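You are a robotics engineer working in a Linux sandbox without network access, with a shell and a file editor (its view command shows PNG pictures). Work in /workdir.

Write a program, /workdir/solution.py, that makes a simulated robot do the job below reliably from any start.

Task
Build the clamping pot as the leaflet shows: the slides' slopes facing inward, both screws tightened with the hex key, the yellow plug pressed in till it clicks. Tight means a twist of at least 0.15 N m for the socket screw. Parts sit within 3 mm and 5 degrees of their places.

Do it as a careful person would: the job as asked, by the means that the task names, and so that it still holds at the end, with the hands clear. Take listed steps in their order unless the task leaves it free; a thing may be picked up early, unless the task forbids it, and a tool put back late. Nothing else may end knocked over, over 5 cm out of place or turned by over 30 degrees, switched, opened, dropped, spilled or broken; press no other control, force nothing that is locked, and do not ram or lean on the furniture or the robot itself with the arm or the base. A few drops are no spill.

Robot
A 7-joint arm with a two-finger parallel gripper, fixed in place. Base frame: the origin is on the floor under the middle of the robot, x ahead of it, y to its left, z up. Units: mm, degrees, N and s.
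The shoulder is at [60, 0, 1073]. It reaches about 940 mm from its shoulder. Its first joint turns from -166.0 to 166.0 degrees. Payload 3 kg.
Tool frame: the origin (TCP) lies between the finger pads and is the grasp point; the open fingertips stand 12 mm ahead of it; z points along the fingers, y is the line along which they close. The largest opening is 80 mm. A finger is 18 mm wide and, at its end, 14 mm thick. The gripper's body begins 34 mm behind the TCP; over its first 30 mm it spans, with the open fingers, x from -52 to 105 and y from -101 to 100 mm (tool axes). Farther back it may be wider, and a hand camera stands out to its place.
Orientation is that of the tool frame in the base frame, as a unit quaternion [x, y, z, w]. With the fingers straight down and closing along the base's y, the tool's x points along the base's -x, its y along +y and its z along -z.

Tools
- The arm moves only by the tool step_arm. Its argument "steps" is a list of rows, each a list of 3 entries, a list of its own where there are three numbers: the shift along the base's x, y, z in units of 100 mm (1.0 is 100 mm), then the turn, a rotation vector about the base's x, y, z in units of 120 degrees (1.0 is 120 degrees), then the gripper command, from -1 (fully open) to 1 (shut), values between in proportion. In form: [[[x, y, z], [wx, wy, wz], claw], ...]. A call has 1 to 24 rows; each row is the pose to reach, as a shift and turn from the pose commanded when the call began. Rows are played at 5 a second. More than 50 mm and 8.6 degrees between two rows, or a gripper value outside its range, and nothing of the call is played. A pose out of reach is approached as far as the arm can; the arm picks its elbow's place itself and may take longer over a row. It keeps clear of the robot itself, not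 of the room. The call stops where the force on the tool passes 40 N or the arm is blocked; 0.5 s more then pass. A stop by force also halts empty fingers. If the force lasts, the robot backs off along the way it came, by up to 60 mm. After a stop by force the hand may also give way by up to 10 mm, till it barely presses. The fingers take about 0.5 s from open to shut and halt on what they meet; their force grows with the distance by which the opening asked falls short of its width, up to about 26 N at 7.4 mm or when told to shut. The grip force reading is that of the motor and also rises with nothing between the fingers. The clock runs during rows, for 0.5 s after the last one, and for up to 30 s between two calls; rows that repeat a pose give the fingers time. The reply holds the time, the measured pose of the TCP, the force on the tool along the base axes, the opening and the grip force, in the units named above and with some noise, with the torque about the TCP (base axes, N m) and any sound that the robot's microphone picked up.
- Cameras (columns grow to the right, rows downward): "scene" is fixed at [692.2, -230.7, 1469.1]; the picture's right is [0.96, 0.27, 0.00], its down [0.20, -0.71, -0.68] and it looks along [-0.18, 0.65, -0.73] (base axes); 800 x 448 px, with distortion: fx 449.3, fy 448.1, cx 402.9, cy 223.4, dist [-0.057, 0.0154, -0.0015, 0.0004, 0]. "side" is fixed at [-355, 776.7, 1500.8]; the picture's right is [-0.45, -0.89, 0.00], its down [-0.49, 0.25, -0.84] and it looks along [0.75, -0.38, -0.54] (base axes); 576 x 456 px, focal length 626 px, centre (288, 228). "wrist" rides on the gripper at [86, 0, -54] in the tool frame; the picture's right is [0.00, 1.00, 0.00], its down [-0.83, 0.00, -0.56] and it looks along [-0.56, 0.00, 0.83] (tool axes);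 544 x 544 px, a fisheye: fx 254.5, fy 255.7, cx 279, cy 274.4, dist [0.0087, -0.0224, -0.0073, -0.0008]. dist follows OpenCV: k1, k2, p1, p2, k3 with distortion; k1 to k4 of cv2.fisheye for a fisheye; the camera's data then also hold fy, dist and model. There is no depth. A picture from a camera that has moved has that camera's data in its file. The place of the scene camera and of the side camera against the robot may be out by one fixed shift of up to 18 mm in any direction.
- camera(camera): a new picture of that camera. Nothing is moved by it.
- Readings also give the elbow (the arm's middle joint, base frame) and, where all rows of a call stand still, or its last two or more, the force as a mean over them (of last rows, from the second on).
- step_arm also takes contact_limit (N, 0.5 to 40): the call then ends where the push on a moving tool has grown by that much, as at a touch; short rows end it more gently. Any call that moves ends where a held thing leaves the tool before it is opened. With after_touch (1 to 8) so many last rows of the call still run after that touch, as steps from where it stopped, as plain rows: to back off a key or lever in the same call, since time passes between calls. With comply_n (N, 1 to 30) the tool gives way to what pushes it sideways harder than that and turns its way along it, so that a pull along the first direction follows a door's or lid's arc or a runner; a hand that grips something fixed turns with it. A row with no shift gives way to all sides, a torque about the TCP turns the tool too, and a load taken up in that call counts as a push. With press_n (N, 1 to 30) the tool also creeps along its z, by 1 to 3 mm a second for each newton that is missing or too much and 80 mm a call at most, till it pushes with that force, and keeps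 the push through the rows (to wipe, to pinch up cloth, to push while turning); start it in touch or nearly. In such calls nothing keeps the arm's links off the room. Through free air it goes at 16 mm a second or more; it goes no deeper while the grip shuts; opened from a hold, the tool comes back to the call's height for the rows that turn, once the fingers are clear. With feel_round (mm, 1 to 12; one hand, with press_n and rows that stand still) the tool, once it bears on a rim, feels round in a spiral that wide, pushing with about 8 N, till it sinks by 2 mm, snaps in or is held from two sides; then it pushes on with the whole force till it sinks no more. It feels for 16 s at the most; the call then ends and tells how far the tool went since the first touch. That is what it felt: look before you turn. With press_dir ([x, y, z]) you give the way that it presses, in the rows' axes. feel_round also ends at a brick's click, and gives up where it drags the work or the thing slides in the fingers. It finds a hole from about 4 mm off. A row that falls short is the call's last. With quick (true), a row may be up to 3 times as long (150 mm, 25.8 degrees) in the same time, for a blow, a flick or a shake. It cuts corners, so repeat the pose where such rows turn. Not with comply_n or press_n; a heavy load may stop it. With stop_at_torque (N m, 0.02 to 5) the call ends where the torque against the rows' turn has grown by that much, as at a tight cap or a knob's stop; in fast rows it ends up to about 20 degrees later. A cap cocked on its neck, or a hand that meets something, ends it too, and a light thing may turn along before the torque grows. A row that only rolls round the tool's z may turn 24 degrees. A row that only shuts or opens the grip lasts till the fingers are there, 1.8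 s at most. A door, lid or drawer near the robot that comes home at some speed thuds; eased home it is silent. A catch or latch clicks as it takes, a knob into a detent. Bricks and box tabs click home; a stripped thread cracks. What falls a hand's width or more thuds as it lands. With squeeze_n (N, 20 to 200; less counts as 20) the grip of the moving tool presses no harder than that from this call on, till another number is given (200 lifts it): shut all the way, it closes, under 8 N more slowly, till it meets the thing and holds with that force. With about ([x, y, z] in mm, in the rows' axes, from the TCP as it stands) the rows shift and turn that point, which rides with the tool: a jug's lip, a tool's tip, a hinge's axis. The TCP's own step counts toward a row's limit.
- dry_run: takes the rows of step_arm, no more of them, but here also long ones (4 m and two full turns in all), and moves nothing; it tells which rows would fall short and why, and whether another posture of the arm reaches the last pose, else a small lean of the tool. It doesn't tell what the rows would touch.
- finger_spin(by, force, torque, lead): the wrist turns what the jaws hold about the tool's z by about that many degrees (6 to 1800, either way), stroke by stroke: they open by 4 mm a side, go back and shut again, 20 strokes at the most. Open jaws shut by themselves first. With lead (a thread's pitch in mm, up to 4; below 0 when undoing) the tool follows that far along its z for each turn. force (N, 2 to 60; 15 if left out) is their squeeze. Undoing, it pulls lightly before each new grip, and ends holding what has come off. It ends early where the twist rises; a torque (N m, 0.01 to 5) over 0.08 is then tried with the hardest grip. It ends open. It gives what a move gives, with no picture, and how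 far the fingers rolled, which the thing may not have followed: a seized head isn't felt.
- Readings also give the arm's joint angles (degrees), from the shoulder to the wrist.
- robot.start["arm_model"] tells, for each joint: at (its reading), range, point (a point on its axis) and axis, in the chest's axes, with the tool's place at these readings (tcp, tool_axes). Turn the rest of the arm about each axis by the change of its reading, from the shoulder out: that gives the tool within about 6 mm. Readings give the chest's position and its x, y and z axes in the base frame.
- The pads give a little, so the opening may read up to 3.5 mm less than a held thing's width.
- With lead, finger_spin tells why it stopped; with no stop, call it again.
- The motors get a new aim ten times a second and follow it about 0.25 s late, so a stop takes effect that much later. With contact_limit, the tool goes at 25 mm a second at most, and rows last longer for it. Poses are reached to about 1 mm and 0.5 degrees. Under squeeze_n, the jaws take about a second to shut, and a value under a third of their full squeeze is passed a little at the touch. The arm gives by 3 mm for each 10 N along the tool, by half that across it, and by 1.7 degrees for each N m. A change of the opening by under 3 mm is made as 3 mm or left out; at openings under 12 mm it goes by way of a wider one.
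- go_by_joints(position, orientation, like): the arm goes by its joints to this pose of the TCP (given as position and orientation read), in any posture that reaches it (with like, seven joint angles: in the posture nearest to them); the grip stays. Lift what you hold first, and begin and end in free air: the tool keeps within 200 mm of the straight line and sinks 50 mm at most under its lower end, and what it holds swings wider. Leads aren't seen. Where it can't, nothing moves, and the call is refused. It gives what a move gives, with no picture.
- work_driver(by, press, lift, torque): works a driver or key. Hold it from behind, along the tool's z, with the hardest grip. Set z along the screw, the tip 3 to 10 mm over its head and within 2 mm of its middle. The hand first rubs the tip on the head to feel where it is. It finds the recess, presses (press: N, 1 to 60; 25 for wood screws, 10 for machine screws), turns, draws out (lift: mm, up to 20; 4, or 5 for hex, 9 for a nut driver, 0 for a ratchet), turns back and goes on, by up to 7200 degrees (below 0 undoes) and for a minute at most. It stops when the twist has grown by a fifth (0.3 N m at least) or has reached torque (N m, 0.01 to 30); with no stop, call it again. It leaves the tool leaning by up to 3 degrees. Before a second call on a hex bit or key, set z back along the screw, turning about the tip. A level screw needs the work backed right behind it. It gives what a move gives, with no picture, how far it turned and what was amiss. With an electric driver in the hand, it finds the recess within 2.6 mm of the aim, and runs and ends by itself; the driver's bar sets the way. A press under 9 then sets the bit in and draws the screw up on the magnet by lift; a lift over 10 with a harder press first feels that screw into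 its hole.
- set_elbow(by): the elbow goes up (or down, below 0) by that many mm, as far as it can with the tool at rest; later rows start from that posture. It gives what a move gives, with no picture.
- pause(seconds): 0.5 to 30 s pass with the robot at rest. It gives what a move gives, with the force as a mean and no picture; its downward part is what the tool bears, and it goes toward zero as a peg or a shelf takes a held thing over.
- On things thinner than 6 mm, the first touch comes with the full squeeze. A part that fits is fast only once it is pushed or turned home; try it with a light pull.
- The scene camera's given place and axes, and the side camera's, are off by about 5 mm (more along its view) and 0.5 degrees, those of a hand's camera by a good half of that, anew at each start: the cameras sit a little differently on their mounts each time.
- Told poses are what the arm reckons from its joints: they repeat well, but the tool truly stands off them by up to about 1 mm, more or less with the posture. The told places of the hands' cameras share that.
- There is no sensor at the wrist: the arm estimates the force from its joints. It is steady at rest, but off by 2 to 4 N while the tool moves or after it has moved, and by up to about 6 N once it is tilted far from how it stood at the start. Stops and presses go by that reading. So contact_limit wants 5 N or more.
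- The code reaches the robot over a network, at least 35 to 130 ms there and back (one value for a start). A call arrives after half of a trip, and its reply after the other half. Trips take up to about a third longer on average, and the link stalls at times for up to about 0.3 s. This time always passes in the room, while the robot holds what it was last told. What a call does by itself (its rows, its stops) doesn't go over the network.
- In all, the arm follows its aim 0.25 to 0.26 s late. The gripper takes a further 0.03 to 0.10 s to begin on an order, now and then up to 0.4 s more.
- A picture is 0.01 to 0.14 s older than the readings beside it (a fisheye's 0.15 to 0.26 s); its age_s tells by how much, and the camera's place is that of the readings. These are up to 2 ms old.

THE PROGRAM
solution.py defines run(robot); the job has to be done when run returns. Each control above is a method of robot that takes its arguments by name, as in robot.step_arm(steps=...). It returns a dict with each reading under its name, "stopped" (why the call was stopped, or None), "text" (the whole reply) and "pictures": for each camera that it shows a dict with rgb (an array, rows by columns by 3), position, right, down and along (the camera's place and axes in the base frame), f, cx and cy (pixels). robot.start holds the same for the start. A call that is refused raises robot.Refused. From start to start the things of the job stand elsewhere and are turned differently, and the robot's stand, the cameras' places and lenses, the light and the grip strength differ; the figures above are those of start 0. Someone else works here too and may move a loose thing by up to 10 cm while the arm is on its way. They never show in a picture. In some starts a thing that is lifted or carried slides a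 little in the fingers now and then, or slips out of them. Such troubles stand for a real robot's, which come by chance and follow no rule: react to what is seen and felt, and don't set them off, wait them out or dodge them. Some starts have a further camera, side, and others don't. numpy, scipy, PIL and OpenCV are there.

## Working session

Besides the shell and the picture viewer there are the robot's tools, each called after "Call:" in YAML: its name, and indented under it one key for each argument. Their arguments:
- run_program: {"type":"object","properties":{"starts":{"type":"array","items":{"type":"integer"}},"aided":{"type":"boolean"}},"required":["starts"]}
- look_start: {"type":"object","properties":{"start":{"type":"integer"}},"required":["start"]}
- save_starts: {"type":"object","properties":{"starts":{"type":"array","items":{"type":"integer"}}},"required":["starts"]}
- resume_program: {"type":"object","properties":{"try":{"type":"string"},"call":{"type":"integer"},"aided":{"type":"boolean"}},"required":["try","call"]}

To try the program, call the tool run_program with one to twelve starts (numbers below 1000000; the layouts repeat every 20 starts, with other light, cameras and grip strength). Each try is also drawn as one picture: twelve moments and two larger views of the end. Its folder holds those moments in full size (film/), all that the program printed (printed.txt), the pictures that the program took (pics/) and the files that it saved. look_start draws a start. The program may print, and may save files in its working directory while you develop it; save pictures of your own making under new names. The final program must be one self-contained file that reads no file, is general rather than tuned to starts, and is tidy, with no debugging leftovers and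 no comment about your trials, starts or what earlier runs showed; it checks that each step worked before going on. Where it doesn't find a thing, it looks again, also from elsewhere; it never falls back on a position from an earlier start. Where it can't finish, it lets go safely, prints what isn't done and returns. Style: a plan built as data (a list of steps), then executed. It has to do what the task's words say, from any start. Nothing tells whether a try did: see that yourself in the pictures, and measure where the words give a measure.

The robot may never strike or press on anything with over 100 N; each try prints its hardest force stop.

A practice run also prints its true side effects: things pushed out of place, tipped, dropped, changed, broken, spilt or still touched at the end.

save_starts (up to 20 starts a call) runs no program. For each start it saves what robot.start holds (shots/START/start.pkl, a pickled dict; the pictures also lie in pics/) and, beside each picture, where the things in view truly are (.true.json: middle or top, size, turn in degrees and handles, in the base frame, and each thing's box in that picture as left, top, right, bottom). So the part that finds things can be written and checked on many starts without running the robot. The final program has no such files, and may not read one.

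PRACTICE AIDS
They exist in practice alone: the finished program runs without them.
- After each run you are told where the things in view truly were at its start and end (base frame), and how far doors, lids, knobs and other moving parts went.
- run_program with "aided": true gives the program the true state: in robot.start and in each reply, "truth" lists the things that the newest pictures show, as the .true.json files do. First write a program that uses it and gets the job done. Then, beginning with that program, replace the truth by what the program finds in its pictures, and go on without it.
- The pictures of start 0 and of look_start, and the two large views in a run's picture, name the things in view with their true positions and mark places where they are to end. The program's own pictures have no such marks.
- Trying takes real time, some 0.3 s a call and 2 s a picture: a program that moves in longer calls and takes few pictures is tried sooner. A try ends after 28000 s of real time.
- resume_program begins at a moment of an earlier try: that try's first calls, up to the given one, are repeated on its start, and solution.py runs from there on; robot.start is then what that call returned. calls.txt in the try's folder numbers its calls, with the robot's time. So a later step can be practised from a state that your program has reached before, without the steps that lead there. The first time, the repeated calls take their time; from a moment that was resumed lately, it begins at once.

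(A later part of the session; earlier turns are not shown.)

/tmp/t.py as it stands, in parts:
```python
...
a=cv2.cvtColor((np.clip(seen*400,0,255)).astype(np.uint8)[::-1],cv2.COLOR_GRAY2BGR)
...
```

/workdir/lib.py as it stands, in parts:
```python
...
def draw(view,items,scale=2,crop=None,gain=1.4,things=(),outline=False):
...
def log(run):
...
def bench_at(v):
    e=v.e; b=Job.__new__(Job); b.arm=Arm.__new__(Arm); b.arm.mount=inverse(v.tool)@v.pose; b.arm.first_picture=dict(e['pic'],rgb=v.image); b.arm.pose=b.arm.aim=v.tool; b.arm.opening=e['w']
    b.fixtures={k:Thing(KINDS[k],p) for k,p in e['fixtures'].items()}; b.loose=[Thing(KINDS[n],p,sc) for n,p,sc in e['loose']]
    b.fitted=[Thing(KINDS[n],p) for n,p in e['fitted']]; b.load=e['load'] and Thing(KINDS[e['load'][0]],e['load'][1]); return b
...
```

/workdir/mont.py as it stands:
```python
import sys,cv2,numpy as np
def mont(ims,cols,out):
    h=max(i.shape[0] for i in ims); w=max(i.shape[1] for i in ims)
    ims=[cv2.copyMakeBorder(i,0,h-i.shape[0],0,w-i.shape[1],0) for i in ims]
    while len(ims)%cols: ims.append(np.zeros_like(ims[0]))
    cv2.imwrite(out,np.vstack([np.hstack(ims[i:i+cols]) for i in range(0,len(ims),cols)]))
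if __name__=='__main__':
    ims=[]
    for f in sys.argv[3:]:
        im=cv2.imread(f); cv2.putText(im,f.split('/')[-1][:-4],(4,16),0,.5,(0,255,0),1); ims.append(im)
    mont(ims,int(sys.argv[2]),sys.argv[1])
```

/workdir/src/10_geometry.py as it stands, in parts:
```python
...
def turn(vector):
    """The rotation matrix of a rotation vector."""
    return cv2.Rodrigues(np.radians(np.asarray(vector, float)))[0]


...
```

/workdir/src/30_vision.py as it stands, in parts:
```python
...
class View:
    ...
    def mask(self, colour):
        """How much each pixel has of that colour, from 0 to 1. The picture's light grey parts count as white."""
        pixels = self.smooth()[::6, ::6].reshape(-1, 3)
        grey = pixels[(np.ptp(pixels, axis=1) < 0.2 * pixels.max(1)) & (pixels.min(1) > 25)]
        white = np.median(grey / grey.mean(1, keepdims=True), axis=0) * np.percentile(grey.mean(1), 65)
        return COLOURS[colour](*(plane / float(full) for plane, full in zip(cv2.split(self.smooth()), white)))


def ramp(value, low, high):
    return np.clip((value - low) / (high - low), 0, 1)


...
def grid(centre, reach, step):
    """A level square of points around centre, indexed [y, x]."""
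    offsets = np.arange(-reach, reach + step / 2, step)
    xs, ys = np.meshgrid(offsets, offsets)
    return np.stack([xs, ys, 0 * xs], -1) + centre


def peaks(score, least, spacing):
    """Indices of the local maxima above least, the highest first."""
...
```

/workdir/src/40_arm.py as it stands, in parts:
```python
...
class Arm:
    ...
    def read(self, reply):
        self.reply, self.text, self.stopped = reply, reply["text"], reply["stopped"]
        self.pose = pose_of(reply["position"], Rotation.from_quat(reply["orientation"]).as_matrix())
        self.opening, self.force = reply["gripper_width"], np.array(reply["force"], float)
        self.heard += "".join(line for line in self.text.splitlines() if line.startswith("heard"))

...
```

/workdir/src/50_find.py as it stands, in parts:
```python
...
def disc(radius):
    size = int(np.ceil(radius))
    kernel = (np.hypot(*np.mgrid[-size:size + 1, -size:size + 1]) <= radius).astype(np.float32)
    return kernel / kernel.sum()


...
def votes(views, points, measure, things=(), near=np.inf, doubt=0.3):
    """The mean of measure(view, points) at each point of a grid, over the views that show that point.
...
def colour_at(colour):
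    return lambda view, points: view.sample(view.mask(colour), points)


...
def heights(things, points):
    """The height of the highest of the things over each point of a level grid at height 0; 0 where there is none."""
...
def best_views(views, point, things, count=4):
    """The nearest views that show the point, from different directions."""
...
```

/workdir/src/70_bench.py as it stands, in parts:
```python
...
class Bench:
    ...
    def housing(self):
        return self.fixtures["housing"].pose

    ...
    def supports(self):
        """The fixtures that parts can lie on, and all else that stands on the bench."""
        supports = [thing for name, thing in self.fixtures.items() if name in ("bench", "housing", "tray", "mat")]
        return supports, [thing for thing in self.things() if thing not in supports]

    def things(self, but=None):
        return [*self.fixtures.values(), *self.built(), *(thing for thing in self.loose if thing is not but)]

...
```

View /workdir/start0/pics/000_scene.png

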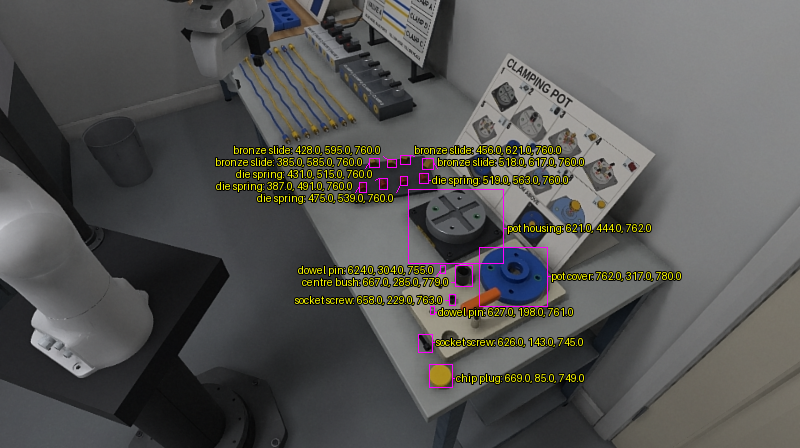

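```bash
cd /workdir && ls runs | tail -20; ls runs/019_start60; cat runs/019_start60/printed.txt | cut -c1-200 | head -230
```

```text
016_start37
016_start38
016_start39
017_start41
017_start43
017_start44
017_start45
017_start47
017_start52
017_start56
017_start57
017_start58
018_start54
019_start60
019_start61
019_start62
019_start63
019_start64
019_start65
020_start61
calls.txt
driver.txt
film
film.png
log.pkl
pics
printed.txt
solution.py
[41 #10]   elbow [39.3, 27.0, 17.6, 115.1, -19.7, 19.9, -166.5]
[60 #16]   elbow [39.0, 49.8, -18.2, 81.0, -7.5, 53.5, -78.6]
[70 #19]   elbow [69.9, 27.9, -15.2, 118.0, 12.1, 35.4, 38.0]
[75 #21] survey ['leaflet', 'tray', 'mat', 'other job'] cov0:72 key0:60 plu0:79 bus0:49 sli0:81 sli0:77 sli0:72 sli0:65 spr0:69 spr0:67 spr0:65 spr0:61 scr0:68 scr0:55 pin0:72 pin0:56
Done: find the kit.
[92 #22]   elbow [48.4, 42.2, -23.3, 97.8, 0.9, 43.8, 94.6]
[99 #24] confirm bush [666.9, 286.4, 778.8] (0, '0.42', [-0.3, -1.3, 0.4], 'lean 0', [0.4, -0.1, -0.2])
[99 #24] move -0/-0 -> -0/0 w 30 42.0 cost 0.6  ways 1
[107 #25]    take bush 0.34 [-0.3, 0.3, -0.0] [0.0, 0.0, 0.0]
[114 #25] took w 29.6 29.6 [0.1, 0.0, -0.2]
[118 #25]   held bush true-believed(tool) [0.6, -1.0, -0.0] tilt 0 180 w 29.6
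[118 #26]    see_load bush 0.44 [0.0, 0.0, -0.2] [-0.0, 0.0, -0.0]
[118 #26]    see_load* bush 0.67 [2.4, 0.1, -1.4] [-1.0, -0.0, 0.0]
[118 #26]   load [0.1, 0.0, -3.2]
[118 #26]    see_pot 0.80 [-0.1, 0.0, 0.6, 0.1, 0.1, -0.0]
[122 #26] let go at [0.3, -0.0, 18.9] F [1.7, -0.8, 1.1]
[136 #29]    see_pot 0.84 [-0.1, 0.2, 0.5, 0.0, -0.0, 0.1]
[136 #29]    inspect bush 0.54 [0.0, -0.2, 1.5] [-0.0, -0.0, 1.0]
Done: put the bush into the bore.
[145 #32] confirm slide [455.7, 621.4, 759.4] (0, '0.66', [-0.4, 0.0, 0.4], 'lean 0', [0.7, -0.4, 0.2])
[145 #32] move 0/0 -> -0/0 w 16 28.0 cost 1.3  ways 1
[152 #33]    take slide 0.79 [0.4, -0.5, 0.0] [0.0, -0.0, -0.0]
[160 #33] took w 15.2 15.2 [-0.4, 0.0, 0.1]
[162 #33]   held slide true-believed(tool) [-0.2, -1.1, -1.1] tilt 0 0 w 15.2
[162 #34]    see_load slide 0.83 [-0.1, -0.0, -0.6] [0.0, 0.0, 0.0]
[162 #34]    see_load* slide 0.86 [0.3, 0.0, -1.1] [0.0, -1.0, 0.0]
[162 #34]   load [-3.3, 0.0, 13.3]
[162 #34]    see_pot 0.86 [-0.4, 0.1, 0.7, 0.1, -0.0, -0.1]
[166 #34] let go at [-0.3, -26.2, 1.6] F [1.6, -0.7, 1.3]
[180 #37]    see_pot 0.84 [0.0, 0.2, 0.3, -0.0, -0.0, -0.0]
[180 #37]    inspect slide 0.78 [-0.5, 0.1, 0.6] [0.0, 2.0, -0.0]
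[189 #40] confirm slide [384.1, 585.6, 759.5] (0, '0.73', [-0.2, 0.1, -0.0], 'lean 0', [1.0, -0.7, 0.5])
[189 #40] move 0/-0 -> -0/-0 w 16 28.0 cost 1.2  ways 1
[194 #41]    take slide 0.63 [0.8, -0.1, 0.0] [-0.0, -0.0, 0.0]
[202 #41] took w 15.2 15.2 [0.2, 0.0, -0.8]
[206 #41]   held slide true-believed(tool) [0.6, 0.6, -1.3] tilt 0 0 w 15.2
[206 #42]    see_load slide 0.72 [-0.1, -0.0, -0.6] [0.0, 1.0, -0.0]
[206 #42]    see_load* slide 0.81 [0.7, 0.0, -1.4] [0.0, -0.0, -0.0]
[206 #42]   load [-4.2, 0.0, 12.4]
[206 #42]    see_pot 0.85 [0.5, -0.2, 0.6, 0.1, -0.0, 0.2]
[210 #42]   STOP stopped in row 10: the force on the tool changed by as much as was asked; t |  F [-0.9, -0.8, 2.0] w 15.2 at [28.3, 0.4, 6.7]
[212 #42]   held slide true-believed(tool) [0.1, 0.6, -0.5] tilt 0 0 w 15.2
[212 #43]    see_load slide 0.76 [-0.1, -0.0, -0.6] [-0.0, 1.0, -0.0]
[212 #43]    see_load* slide 0.82 [0.6, 0.0, -1.4] [0.0, -0.0, -0.0]
[212 #43]   load [-4.2, 0.0, 12.4]
[212 #43]    see_pot 0.85 [0.4, -0.3, 0.6, 0.1, -0.0, 0.1]
[216 #43] let go at [27.3, -0.3, 1.9] F [0.7, -0.3, 1.8]
[221 #43]   elbow [18.2, 48.8, 22.8, 83.4, -21.9, 51.9, -88.8]
[224 #44]   elbow [15.7, 49.8, 23.3, 83.7, -3.5, 50.2, -92.6]
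[230 #46]    see_pot 0.78 [-0.2, 0.1, 0.2, 0.1, -0.1, 0.0]
[230 #46]    inspect slide 0.70 [0.5, -0.8, 0.8] [-2.0, -0.0, 0.0]
[240 #49] confirm slide [427.6, 595.9, 759.6] (0, '0.71', [0.2, -0.1, -0.1], 'lean 1', [0.2, -0.8, 0.6])
[240 #49] move 1/-0 -> 0/0 w 16 28.0 cost 1.5  ways 1
[243 #49]   elbow [79.4, 49.3, -22.8, 88.7, 2.9, 45.7, 93.5]
[247 #50]    take slide 0.80 [0.3, -0.2, 0.0] [-0.0, -0.0, -1.0]
[254 #50] took w 15.2 15.2 [0.7, 0.0, -0.2]
[258 #50]   held slide true-believed(tool) [-0.9, 0.0, -1.6] tilt 1 0 w 15.2
[258 #51]    see_load slide 0.71 [-0.1, -0.0, -0.3] [-0.0, 0.0, 0.0]
[258 #51]    see_load* slide 0.81 [0.7, -0.0, -1.2] [0.0, -1.0, -0.0]
[258 #51]   load [-3.7, 0.0, 12.9]
[258 #51]    see_pot 0.81 [-0.1, 0.3, 0.2, -0.0, -0.0, -0.1]
[261 #51]   STOP stopped in row 7: the force on the tool changed by as much as was asked; th |  F [0.4, -1.0, 2.9] w 15.2 at [-28.1, 0.2, 6.3]
[263 #51]   held slide true-believed(tool) [-0.9, -0.4, -0.7] tilt 1 0 w 15.2
[263 #52]    see_load slide 0.70 [-0.1, -0.0, -0.3] [-0.0, 0.0, 0.0]
[263 #52]    see_load* slide 0.81 [0.8, 0.0, -1.3] [0.0, -1.0, 0.0]
[263 #52]   load [-3.7, 0.0, 12.9]
[263 #52]    see_pot 0.82 [-0.4, 0.4, 0.4, -0.1, -0.0, 0.1]
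[267 #52] let go at [-26.4, 0.2, 1.9] F [1.0, -1.3, 1.6]
[280 #55]    see_pot 0.83 [-0.1, 0.2, 0.3, 0.0, -0.1, -0.0]
[280 #55]    inspect slide 0.76 [-0.3, 0.0, 0.5] [-1.0, -0.0, -0.0]
[291 #58] confirm slide [517.1, 617.7, 759.2] (0, '0.64', [0.2, 0.4, 0.1], 'lean 1', [0.6, -1.1, 0.7])
[291 #58] move -1/0 -> -0/0 w 16 28.0 cost 1.2  ways 1
[296 #59]    take slide 0.76 [-0.1, -0.5, 0.0] [-0.0, 0.0, 0.0]
[304 #59] took w 15.2 15.2 [0.2, 0.0, 0.2]
[306 #59]   held slide true-believed(tool) [1.1, -0.3, -0.9] tilt 1 0 w 15.2
[306 #60]    see_load slide 0.74 [-0.0, -0.0, -0.1] [0.0, -0.0, -0.0]
[306 #60]    see_load* slide 0.79 [-0.8, 0.0, 0.4] [1.0, -1.0, -0.0]
[306 #60]   load [4.6, -0.0, 13.3]
[306 #60]    see_pot 0.84 [0.2, -0.2, 0.2, 0.0, -0.0, -0.2]
[310 #60] let go at [0.3, 26.7, 2.0] F [3.7, 2.6, 1.6]
[328 #63]    see_pot 0.80 [0.1, 0.1, 0.2, 0.0, -0.0, -0.0]
[328 #63]    inspect slide 0.81 [-0.1, 0.2, 0.3] [0.0, -2.0, -1.0]
Done: put the slides into the channels, slopes inward.
[337 #66] confirm spring [386.7, 491.0, 759.1] (0, '0.73', [0.2, 0.2, 0.1], 'lean 90', [0.1, -0.3, 0.8])
[337 #66] move 0/0 -> -0/0 w 16 28.0 cost 1.3  ways 1
[344 #67]    take spring 0.81 [-0.4, -0.0, 0.0] [0.0, 0.0, -0.0]
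[352 #67] took w 14.8 14.8 [-0.7, 0.0, 0.3]
[356 #67]   held spring true-believed(tool) [1.2, -0.6, -1.8] tilt 90 90 w 14.8
[356 #68]    see_load spring 0.53 [0.0, -0.0, 0.1] [-0.0, 0.0, -0.0]
[356 #68]    see_load* spring 0.65 [-0.3, -0.0, 0.3] [0.0, 3.0, 0.0]
[356 #68]   load [2.3, 0.0, 10.3]
[356 #68]    see_pot 0.83 [0.2, -0.3, -0.2, -0.0, -0.0, -0.1]
[360 #68] let go at [0.8, 47.7, 3.0] F [1.3, -1.0, 2.6]
[373 #71]    see_pot 0.78 [0.2, -0.1, 0.1, -0.1, -0.1, -0.1]
[373 #71]    inspect spring 0.77 [-0.0, -1.3, 0.7] [-2.0, 2.0, -3.0]
[377 #72]   elbow [73.4, 38.8, -18.4, 106.6, -5.9, 37.3, 99.6]
[383 #74] confirm spring [430.6, 515.5, 759.3] (0, '0.70', [-0.2, -0.1, 0.1], 'lean 90', [0.6, -0.4, 0.6])
[383 #74] move 0/0 -> -0/0 w 16 28.0 cost 1.4  ways 1
[390 #75]    take spring 0.77 [-0.0, -0.3, 0.0] [-0.0, 0.0, 0.0]
[398 #75] took w 14.8 14.8 [-0.2, 0.0, 0.0]
[401 #75]   held spring true-believed(tool) [1.0, -0.4, -0.8] tilt 90 90 w 14.8
[401 #76]    see_load spring 0.47 [0.0, -0.0, 0.0] [-0.0, 0.0, 0.0]
[401 #76]    see_load* spring 0.65 [-0.2, 0.0, -0.2] [-0.0, 4.0, 0.0]
[401 #76]   load [-4.7, 0.0, 10.0]
[401 #76]    see_pot 0.81 [-0.4, -0.3, 0.7, 0.1, -0.0, -0.1]
[406 #76] let go at [-0.5, -48.4, 4.3] F [1.4, 0.2, 3.0]
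[419 #79]    see_pot 0.84 [-0.2, 0.4, 0.3, 0.1, -0.1, -0.1]
[419 #79]    inspect spring 0.70 [0.0, -0.2, -0.3] [2.0, 1.0, -0.0]
[429 #82] confirm spring [518.4, 562.9, 759.2] (0, '0.67', [-0.1, 0.5, 0.0], 'lean 90', [0.7, -0.4, 0.8])
[429 #82] move -0/-0 -> -0/-0 w 16 28.0 cost 1.4  ways 1
[435 #83]    take spring 0.77 [-0.1, -0.1, -0.0] [0.0, 0.0, 1.0]
[443 #83] took w 14.8 14.8 [-0.9, 0.0, 0.3]
[445 #83]   held spring true-believed(tool) [1.0, 0.6, -1.1] tilt 90 90 w 14.8
[445 #84]    see_load spring 0.35 [0.0, 0.0, 0.1] [0.0, 0.0, 0.0]
[445 #84]    see_load* spring 0.58 [-0.3, 0.0, -0.3] [0.0, 7.0, 0.0]
[445 #84]   load [6.2, 0.0, 8.9]
[445 #84]    see_pot 0.87 [0.3, 0.6, 0.0, 0.0, -0.0, -0.0]
[452 #84]   held spring true-believed(tool) [-0.9, 0.1, -0.5] tilt 105 90 w 14.8
[452 #85]    see_load spring 0.21 [0.0, 0.0, 0.1] [-0.0, 0.0, -0.0]
[452 #85]    see_load* spring 0.51 [-1.0, 0.1, 0.5] [0.0, 5.0, 0.0]
[452 #85]   load [6.2, 0.0, 8.9]
[452 #85]    see_pot 0.78 [0.1, 0.4, 0.3, 0.1, -0.1, -0.1]
[458 #85]   held spring true-believed(tool) [-1.6, 0.5, 0.4] tilt 105 90 w 14.8
[458 #86]    see_load spring 0.24 [0.0, 0.0, 0.1] [0.0, 0.0, 0.0]
[458 #86]    see_load* spring 0.52 [-0.8, 0.2, 0.3] [0.0, 5.0, 1.0]
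[458 #86]   load [6.2, 0.0, 8.9]
[458 #86]    see_pot 0.78 [0.1, 0.6, 0.3, 0.1, -0.1, -0.2]
[465 #86]   held spring true-believed(tool) [-1.7, 0.4, -0.1] tilt 105 90 w 14.8
[465 #87]    see_load spring 0.25 [0.0, 0.0, 0.1] [0.0, 0.0, 0.0]
[465 #87]    see_load* spring 0.53 [-0.9, -0.0, 0.5] [0.0, 4.0, 0.0]
[465 #87]   load [6.2, 0.0, 8.9]
[465 #87]    see_pot 0.79 [0.2, 0.5, 0.1, 0.1, -0.0, -0.2]
[472 #87]   held spring true-believed(tool) [-1.0, 0.7, -0.1] tilt 105 90 w 14.8
[472 #88]    see_load spring 0.17 [-0.0, 0.0, 0.0] [-0.0, 0.0, -0.0]
[472 #88]    see_load* spring 0.43 [-0.6, 0.2, -0.0] [0.0, 5.0, 0.0]
[472 #88]   load [6.2, 0.0, 8.9]
[472 #88]    see_pot 0.79 [0.0, 0.5, 0.3, 0.1, -0.0, -0.2]
Trying again: the spring did not go in.
[482 #88]   elbow [27.6, 45.8, 15.4, 84.8, 5.5, 52.6, -100.8]
[487 #88]   STOP stopped in row 14: the force on the tool changed by as much as was asked; t |  F [1.1, -0.6, 4.0] w 14.8 at [-30.8, -141.2, -34.0]
[487 #88] let go at [-30.8, -141.2, -34.0] F [1.1, -0.6, 4.0]
[502 #90]   elbow [63.1, 32.7, -21.5, 120.8, -7.0, 30.1, 100.9]
[504 #91] confirm spring [500.9, 364.1, 749.4] (0, '0.35', [-3.4, 2.8, -2.7], 'lean 90', [0.5, -0.9, 1.3])
[516 #94] confirm spring [474.7, 539.1, 759.5] (0, '0.68', [-0.5, 0.3, -0.1], 'lean 90', [0.8, -0.4, 0.7])
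[516 #94] move 0/0 -> -0/-0 w 16 28.0 cost 1.4  ways 1
[523 #95]    take spring 0.76 [0.1, -0.5, 0.0] [-0.0, 0.0, -0.0]
[531 #95] took w 14.8 14.8 [-0.2, 0.0, 0.4]
[533 #95]   held spring true-believed(tool) [0.9, 0.3, -1.2] tilt 90 90 w 14.8
[533 #96]    see_load spring 0.31 [-0.0, 0.0, -0.1] [0.0, 0.0, 0.0]
[533 #96]    see_load* spring 0.57 [-0.5, 0.0, -0.4] [0.0, 6.0, 0.0]
[533 #96]   load [4.3, 0.0, 10.4]
[533 #96]    see_pot 0.87 [0.3, 0.3, 0.3, 0.1, -0.0, -0.1]
[538 #96] let go at [-48.3, 0.9, 3.5] F [0.7, 0.0, 2.9]
[543 #96]   elbow [25.8, 46.9, 21.1, 86.3, -20.0, 50.5, -82.8]
[553 #98]   elbow [62.4, 48.6, -22.4, 86.0, 1.9, 48.8, 93.4]
[555 #99]    see_pot 0.82 [-0.2, 0.3, 0.2, -0.1, -0.1, 0.3]
[555 #99]    inspect spring 0.66 [0.1, 0.6, 0.1] [4.0, 0.0, 0.0]
[565 #102] confirm spring [497.5, 366.9, 746.7] (0, '0.41', [0.2, -0.4, -0.3], 'lean 90', [0.4, -0.5, 1.6])
[565 #102] move -0/0 -> -0/-0 w 16 28.0 cost 1.6  ways 1
[571 #103]    take spring 0.56 [-0.4, -0.5, 0.0] [-0.0, 0.0, -0.0]
[579 #103] took w 14.8 14.8 [-0.2, 0.0, 0.2]
[580 #103]   elbow [16.6, 32.9, 21.9, 120.9, -23.1, 30.3, -81.2]
[582 #103]   held spring true-believed(tool) [1.2, 0.3, -1.9] tilt 90 90 w 14.8
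[582 #104]    see_load spring 0.19 [-0.0, -0.0, -0.1] [-0.0, -0.0, 0.0]
[582 #104]    see_load* spring 0.35 [-0.4, -0.1, -0.4] [-0.0, 5.0, 0.0]
[582 #104]   load [2.2, -0.1, 8.8]
[582 #104]    see_pot 0.79 [-0.0, -0.4, 0.4, 0.1, -0.0, 0.2]
[588 #104]   STOP stopped in row 15: the force on the tool changed by as much as was asked; t |  F [2.5, -0.1, 2.3] w 14.8 at [50.5, 0.1, 6.3]
[589 #104]   held spring true-believed(tool) [-1.4, 0.6, -0.4] tilt 103 90 w 14.8
[589 #105]    see_load spring 0.29 [0.0, -0.0, 0.1] [0.0, 0.0, 0.0]
[589 #105]    see_load* spring 0.41 [-0.3, -0.0, -0.2] [-0.0, 6.0, -0.0]
[589 #105]   load [2.2, -0.1, 8.8]
[589 #105]    see_pot 0.67 [0.3, -0.1, 0.2, 0.1, -0.0, 0.0]
[596 #105]   held spring true-believed(tool) [-0.9, 0.8, -0.6] tilt 103 90 w 14.8
[596 #106]    see_load spring 0.27 [0.0, -0.0, 0.1] [-0.0, 0.0, -0.0]
[596 #106]    see_load* spring 0.44 [-0.4, 0.1, -0.3] [0.0, 6.0, 0.0]
[596 #106]   load [2.2, -0.1, 8.8]
[596 #106]    see_pot 0.69 [0.1, -0.0, 0.1, 0.1, -0.1, 0.1]
[603 #106]   held spring true-believed(tool) [-1.6, 0.4, 0.3] tilt 104 90 w 14.8
[603 #107]    see_load spring 0.24 [0.0, -0.0, 0.1] [-0.0, 0.0, -0.0]
[603 #107]    see_load* spring 0.45 [-0.4, 0.0, -0.2] [0.0, 6.0, 0.0]
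[603 #107]   load [2.2, -0.1, 8.8]
[603 #107]    see_pot 0.71 [0.2, 0.0, 0.3, 0.1, -0.1, -0.1]
[610 #107]   held spring true-believed(tool) [-1.0, 0.6, -0.3] tilt 103 90 w 14.8
[610 #108]    see_load spring 0.26 [0.0, -0.0, 0.2] [-0.0, 0.0, -0.0]
[610 #108]    see_load* spring 0.43 [-0.3, -0.1, -0.3] [0.0, 6.0, -0.0]
[610 #108]   load [2.2, -0.1, 8.8]
[610 #108]    see_pot 0.71 [0.2, -0.2, 0.1, 0.1, -0.0, -0.0]
Trying again: the spring did not go in.
[619 #108]   elbow [15.2, 50.4, 22.4, 78.5, -4.7, 57.2, -102.9]
[624 #108] let go at [-32.0, -141.2, -34.4] F [-0.5, -0.8, 6.6]
[630 #108]   elbow [21.7, 31.6, 15.7, 120.0, 10.0, 32.4, -109.5]
[641 #110]   elbow [63.7, 32.7, -21.9, 121.0, -6.4, 29.6, 101.1]
[643 #111] confirm spring [500.0, 364.9, 749.0] (0, '0.34', [-2.9, 2.3, -2.2], 'lean 90', [0.9, -1.3, 1.2])
[643 #111] move -10/-0 -> -10/0 w 16 28.0 cost 3.3  ways 1
[650 #112]    take spring 0.54 [-0.2, 0.1, 0.0] [0.0, 0.0, 0.0]
[658 #112] took w 14.8 14.8 [-0.3, 0.0, 0.0]
[660 #112]   held spring true-believed(tool) [-1.0, -0.3, -0.5] tilt 90 90 w 14.8
[660 #113]    see_load spring 0.16 [0.0, -0.0, 0.1] [-0.0, 0.0, 0.0]
[660 #113]    see_load* spring 0.55 [-0.3, -0.1, -0.0] [-0.0, 9.0, -0.0]
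[660 #113]   load [-0.3, -0.0, 11.0]
[660 #113]    see_pot 0.85 [0.0, 0.0, -0.0, 0.0, -0.0, 0.0]
[665 #113] let go at [47.2, 0.6, 4.1] F [2.3, 0.5, 3.4]
[678 #116]    see_pot 0.74 [-0.2, 0.1, -0.1, -0.0, -0.1, -0.0]
[678 #116]    inspect spring 0.71 [-0.7, 0.3, 0.3] [2.0, -2.0, -1.0]
Done: put the springs behind the slides.
[687 #119] confirm pin [624.0, 304.9, 754.1] (0, '0.77', [-0.4, -0.1, 0.2], 'lean 0', [0.5, -0.8, 0.8])
[687 #119] move -0/0 -> -0/0 w 8 20.0 cost 1.1  ways 1
[691 #119]   elbow [53.2, 41.5, -24.3, 105.0, 1.7, 37.8, 94.9]
[694 #120]    take pin 0.74 [-0.1, -0.4, -0.0] [-0.0, 0.0, 0.0]
[701 #120] took w 7.0 7.0 [-0.2, 0.0, 0.4]
[704 #120]   held pin true-believed(tool) [-0.1, -1.2, -0.7] tilt 0 180 w 7.0
[704 #121]    see_load pin 0.39 [0.0, -0.0, -0.1] [0.0, 0.0, 0.0]
[704 #121]    see_load* pin 0.60 [0.8, 0.1, -0.6] [-0.0, 3.0, 0.0]
[704 #121]   load [-4.7, 0.0, -3.6]
[704 #121]    see_pot 0.85 [-0.5, 0.3, 0.2, 0.0, -0.1, 0.0]
[708 #121] let go at [-32.5, -32.4, 19.4] F [0.7, 0.6, 3.0]
[721 #124]    see_pot 0.84 [-0.5, 0.3, 0.1, 0.0, -0.1, -0.0]
[721 #124]    inspect pin 0.72 [0.2, 0.2, 0.3] [1.0, -0.0, 1.0]
[733 #127] confirm pin [627.2, 198.8, 760.6] (0, '0.54', [-0.2, -0.0, 0.0], 'lean 0', [-0.0, -0.8, 0.3])
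[733 #127] move -0/0 -> -0/0 w 8 20.0 cost 0.9  ways 1
[742 #128]    take pin 0.62 [-0.0, 0.2, 0.0] [0.0, 0.0, -0.0]
[749 #128] took w 7.0 7.0 [0.2, 0.0, 0.2]
[752 #128]   held pin true-believed(tool) [-0.0, -1.0, -0.9] tilt 0 180 w 7.0
[752 #129]    see_load pin 0.55 [0.2, -0.0, 0.1] [0.0, 1.0, -0.0]
[752 #129]    see_load* pin 0.83 [0.5, -0.3, -0.6] [1.0, 3.0, -0.0]
[752 #129]   load [1.7, -0.0, 2.2]
[752 #129]    see_pot 0.88 [0.1, 0.1, -0.2, -0.0, 0.0, -0.1]
[756 #129] let go at [32.7, 32.8, 18.8] F [1.1, 0.7, 2.8]
[768 #132]    see_pot 0.88 [-0.0, 0.2, -0.1, -0.0, -0.1, -0.0]
```

```bash
cd /workdir && cat /tmp/t.py; cat > /tmp/v.py <<'E'
exec(open('/workdir/lib.py').read())
V=log('019_start63'); ims=[]
for p in ((510,413,744),(594,420,744)):
    p=np.array(p,float); vs=sorted(V[131:154],key=lambda v:np.linalg.norm(v.eye-p))[:6]
    print([int(np.linalg.norm(v.eye-p)) for v in vs])
    ims+= [cv2.resize(draw(v,[],scale=4,crop=(p,40)),(240,240),interpolation=cv2.INTER_AREA) for v in vs]
cv2.imwrite('/tmp/a.png',np.vstack([np.hstack(ims[:6]),np.hstack(ims[6:])]))
E
python /tmp/v.py
```

```text
exec(open('/workdir/lib.py').read())
def steel(r,g,b):
    light=(r+g+b)/3
    ground=cv2.medianBlur(np.clip(100*light,0,255).astype(np.uint8),41)/100
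    return (ramp(abs(light-ground)/(ground+0.1),0.06,0.25)*ramp(np.ptp([r,g,b],axis=0)/(light+0.1),0.25,0.12)*ramp(light,0.35,0.55)).astype(np.float32)
COLOURS['steel']=steel
V=log('019_start63'); vs=V[131:153]; b=bench_at(V[153]); b.loose=[t for t in b.loose if t.kind.name!='pin']
sup,oth=b.supports()
pts=grid(np.r_[b.housing[:2,3],0],420,1.5); free=heights(oth,pts)==0; pts[...,2]=heights(sup,pts)
t=time.time(); seen=votes(vs,pts+4*Z,colour_at('steel'),sup+oth,340); print(time.time()-t)
ks=[]
for yaw in range(0,180,15):
    o=abs(grid(np.zeros(3),24,1.5)@turn(Z*yaw)); inner=(o[...,0]<14)&(o[...,1]<4); outer=(o[...,0]<23)&(o[...,1]<11)&~((o[...,0]<16)&(o[...,1]<5.5))
    ks.append(cv2.filter2D(seen,-1,(inner/inner.sum()-2*outer/outer.sum()).astype(np.float32)))
sc=np.max(ks,0)*free
for i in peaks(sc,0.08,10)[:10]: print(pts[i],round(sc[i],2), round(spot(seen,5.2,13)[i],2))
a=cv2.cvtColor((np.clip(seen*400,0,255)).astype(np.uint8)[::-1],cv2.COLOR_GRAY2BGR)
vv=best_views(vs,np.array([510,413,747.]),b.things(),1)[0]
mont([a,draw(vv,[],scale=1),cv2.cvtColor((vv.mask('steel')*255).astype(np.uint8),cv2.COLOR_GRAY2BGR)],3,'/tmp/a.png')
[195, 199, 203, 204, 234, 262]
[207, 209, 216, 235, 248, 249]
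```

View /tmp/a.png

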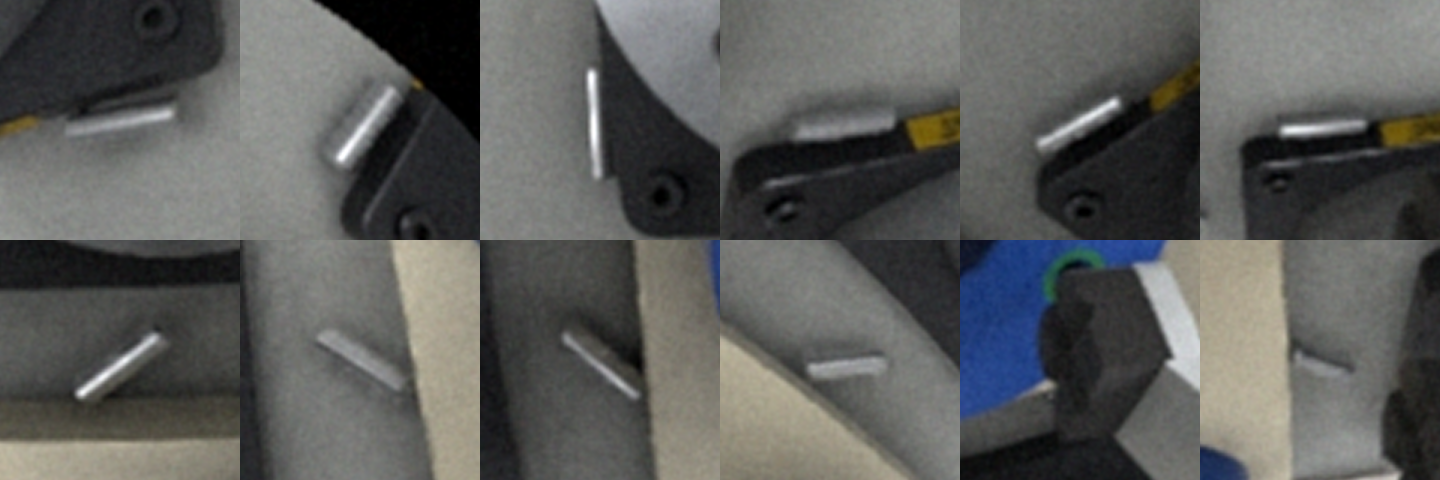

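```bash
cd /workdir && cat > /tmp/t.py <<'E'
exec(open('/workdir/lib.py').read())
def shine(light):
    light=cv2.GaussianBlur(light,(0,0),1.0)
    return (light-cv2.morphologyEx(light,cv2.MORPH_OPEN,(disc(9)>0).astype(np.uint8)))/(light+0.3)
COLOURS['shiny']=lambda r,g,b: ramp(shine(b),0.04,0.2)*ramp(np.minimum(r,g)/(b+0.01),0.6,0.8)
V=log('019_start63'); vs=V[131:153]; b=bench_at(V[153]); b.loose=[t for t in b.loose if t.kind.name!='pin']
sup,oth=b.supports()
pts=grid(np.r_[b.housing[:2,3],0],420,1.5); free=heights(oth,pts)==0; pts[...,2]=heights(sup,pts)
t=time.time(); seen=votes(vs,pts+6*Z,colour_at('shiny'),sup+oth,340); print(time.time()-t)
ks=[]
for yaw in range(0,180,12):
    o=grid(np.zeros(3),30,1.5)@turn(Z*yaw)
    def m(x,y):
        k=(abs(o[...,0]-x)<5)&(abs(o[...,1]-y)<2.5); return cv2.filter2D(seen,-1,(k/k.sum()).astype(np.float32))
    ks.append(np.min([m(x,0) for x in(-9,0,9)],0)-np.max([m(-24,0),m(24,0),m(0,9),m(0,-9)],0))
sc=np.max(ks,0)*free; print(time.time()-t)
for i in peaks(sc,0.05,10)[:10]: print(pts[i],round(sc[i],2),12*np.argmax([k[i] for k in ks]))
a=cv2.cvtColor((np.clip(seen*400,0,255)).astype(np.uint8)[::-1],cv2.COLOR_GRAY2BGR)
vv=best_views(vs,np.array([510,413,747.]),b.things(),1)[0]
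mont([a,draw(vv,[],scale=1),cv2.cvtColor((vv.mask('shiny')*255).astype(np.uint8),cv2.COLOR_GRAY2BGR)],3,'/tmp/a.png')
E
python /tmp/t.py
```

```text
1.0391771793365479
2.3903818130493164
[593.6  419.05 739.41] 0.6 84
[509.6  411.55 739.56] 0.51 132
[304.1  306.55 739.9 ] 0.34 96
[796.1  492.55 739.07] 0.3 60
[658.1  458.05 764.06] 0.28 60
[808.1  504.55 739.06] 0.27 24
[766.1  408.55 763.86] 0.27 120
[295.1  323.05 739.92] 0.26 144
[488.6  558.55 784.15] 0.26 36
[631.1  431.05 764.07] 0.26 24
```

View /tmp/a.png

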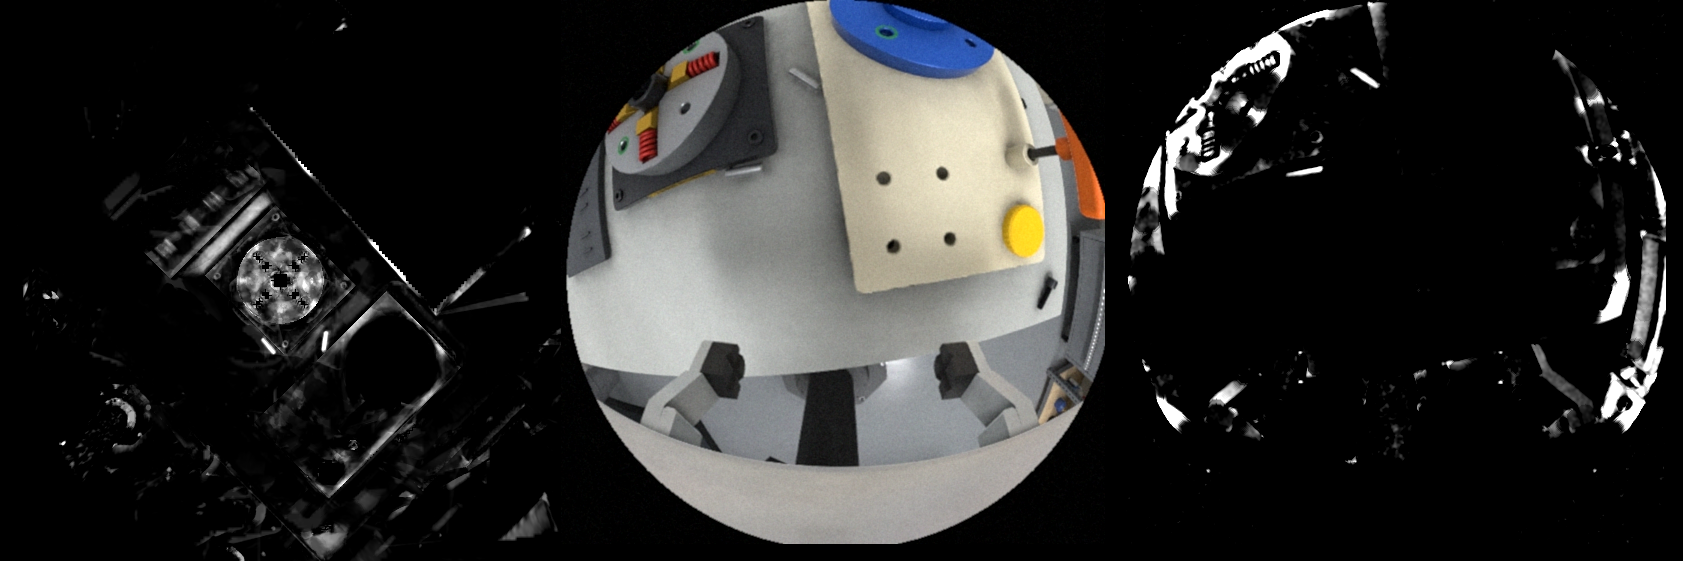

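```bash
cd /workdir && head -c 2200 runs/019_start60/driver.txt; echo; grep -h "STOP" runs/019_*/printed.txt | sed 's/.*STOP//; s/row [0-9]*//; s/ F \[.*//' | sort | uniq -c | sort -rn | cut -c1-220 | head -20; grep -rh "commanded pose" runs/0[01]*/printed.txt | sed 's/row [0-9]*//' | cut -c1-330 | sort | uniq -c | sort -rn | head -6; sed -n 30,34p runs/019_start60/calls.txt | cut -c1-250
```

```text
t: 1185.9
position: [622.0, 399.3, 912.6]
orientation: [0.619, 0.785, -0.004, 0.0]
force: [0.9, 0.5, 1.5]
moment: [-0.15, -0.15, -0.24]
gripper_width: 17.8
gripper_force: 38.1
joint angles: [44.2, 35.0, -10.5, 92.5, 7.3, 53.6, 107.7]
elbow: [247.9, 162.1, 1284.9]
chest position: [-0.1, -0.0, 1073.2]
chest axes: [[1.0, 0.0, 0.0], [0.0, 1.0, 0.0], [0.0, 0.0, 1.0]]
turned: 341.0
----
t: 1221.1
position: [621.2, 398.3, 909.9]
orientation: [0.568, 0.823, -0.004, 0.001]
force: [0.4, -0.1, 3.0]
moment: [0.13, -0.08, -0.35]
gripper_width: 17.8
gripper_force: 38.0
joint angles: [43.8, 35.0, -10.0, 93.0, 6.9, 53.0, 100.6]
elbow: [249.0, 161.0, 1284.9]
chest position: [-0.1, -0.0, 1073.2]
chest axes: [[1.0, 0.0, 0.0], [0.0, 1.0, 0.0], [0.0, 0.0, 1.0]]
turned: 91.0
stopped: the bit has found no recess
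----
t: 1277.2
position: [620.7, 398.2, 911.5]
orientation: [0.561, 0.828, -0.005, 0.002]
force: [0.9, 0.7, 2.2]
moment: [-0.15, -0.05, -0.34]
gripper_width: 17.8
gripper_force: 38.3
joint angles: [43.8, 34.8, -10.0, 92.9, 6.6, 53.4, 99.8]
elbow: [247.9, 161.0, 1286.0]
chest position: [-0.1, -0.0, 1073.2]
chest axes: [[1.0, 0.0, 0.0], [0.0, 1.0, 0.0], [0.0, 0.0, 1.0]]
turned: 564.0
----
t: 1317.1
position: [622.2, 398.6, 901.4]
orientation: [0.139, 0.99, 0.0, 0.004]
force: [-0.5, 0.4, 0.7]
moment: [-0.12, -0.29, -0.18]
gripper_width: 17.8
gripper_force: 38.0
joint angles: [36.4, 35.0, -1.2, 93.8, 0.4, 50.8, 51.3]
elbow: [260.9, 146.0, 1283.9]
chest position: [-0.1, -0.0, 1073.2]
chest axes: [[1.0, 0.0, 0.0], [0.0, 1.0, 0.0], [0.0, 0.0, 1.0]]
turned: 129.0
stopped: the twist has grown
----
t: 1386.6
position: [619.4, 490.0, 912.1]
orientation: [0.475, 0.88, 0.001, 0.004]
force: [1.0, 0.4, 1.5]
moment: [-0.09, -0.04, -0.4]
gripper_width: 17.8
gripper_force: 38.1
joint angles: [47.3, 45.0, -8.4, 75.3, 6.3, 59.9, 95.0]
elbow: [259.1, 197.9, 1239.0]
chest position: [-0.1, -0.0, 1073.2]
chest axes: [[1.0, 0.0, 0.0], [0.0, 1.0, 0.0], [0.0, 0.0, 1.0]]
turned: 382.0
----
t: 1446.0
position: [619.2, 489.9, 913.0]
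orientation: [0.469, 0.883, -0.006, 0.006]
force: [0.5, 0.8, 1.1]
moment: [-0.11, -0.2, -0.4]
gripper_width: 17.8
gripper_force: 38.0
joint angles: [47.5, 45.4, -8.7, 74.3, 6.0
     12  the bit has found no recess | turned: 0.0 stopped: the bit has found no recess
      5  stopped in : the held thing left the tool; the commanded pose is now t | 
      5  stopped in : the force on the tool changed by as much as was asked; th | 
      5  stopped in : the force on the tool changed by as much as was asked; t | 
      2  stopped in : the force on the tool passed its limit at 40 N (the readi | 
      1  the twist has grown | turned: 452.0
      1  the twist has grown | turned: 153.0
      1  the twist has grown | turned: 129.0
      1  the twist has grown | turned: 113.0
      1  the bit has found no recess | turned: 91.0 stopped: the bit has found no recess
      1  stopped in : the force on the tool passed its limit at 47 N (the readi | 
      1  stopped in : the force on the tool passed its limit at 40 N (the read | 
      1  stopped in : it sank and bears again, or is held from two sides; the c | the tool went since the first touch: [0.5, 1.9, -28.2]
      1  stopped in : it sank and bears again, or is held from two sides; the c | the tool went since the first touch: [0.0, -0.3, -10.3]
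      1  stopped in : it sank and bears again, or is held from two sides; the c | the tool went since the first touch: [-0.1, -0.8, 0.0]
      1   | turned: 615.0
      1   | turned: 604.0
      1   | turned: 564.0
      1   | turned: 555.0
      1   | turned: 51.0
      5 Trying again: stopped in : the held thing left the tool; the commanded pose is now the measured one.
      1 touch t28 inH [17.69 44.65 12.98] F [-0.6 -0.3  0.6] w 0.0 29.8 stop: stopped in : the force on the tool changed by as much as was asked; the commanded pose now lies on the row's line, as far along as the tool got | 
      1 spring t177 inH [  0.18 -49.48  18.68] F [ 1.9 -1.1  1.5] w 14.7 39.3 stop: stopped in : the force on the tool changed by as much as was asked; the commanded pose now lies on the row's line, as far along as the tool got | 
      1 spring t158 inH [-48.92  -0.6   12.74] F [-0.4 -1.7  1. ] w 14.7 38.8 stop: stopped in : the force on the tool changed by as much as was asked; the commanded pose now lies on the row's line, as far along as the tool got | 
      1 spring t138 inH [ 0.7 49.  13. ] F [ 2.1 -2.2  2.1] w 14.7 39.0 stop: stopped in : the force on the tool changed by as much as was asked; the commanded pose now lies on the row's line, as far along as the tool got | 
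      1 spring t118 inH [49.04  0.17 15.75] F [-0.1 -1.   1.8] w 14.7 39.0 stop: stopped in : the force on the tool changed by as much as was asked; the commanded pose now lies on the row's line, as far along as the tool got | 
30 51.2 s camera
31 54.7 s step_arm
32 54.8 s camera
33 58.5 s step_arm
34 58.6 s camera
```

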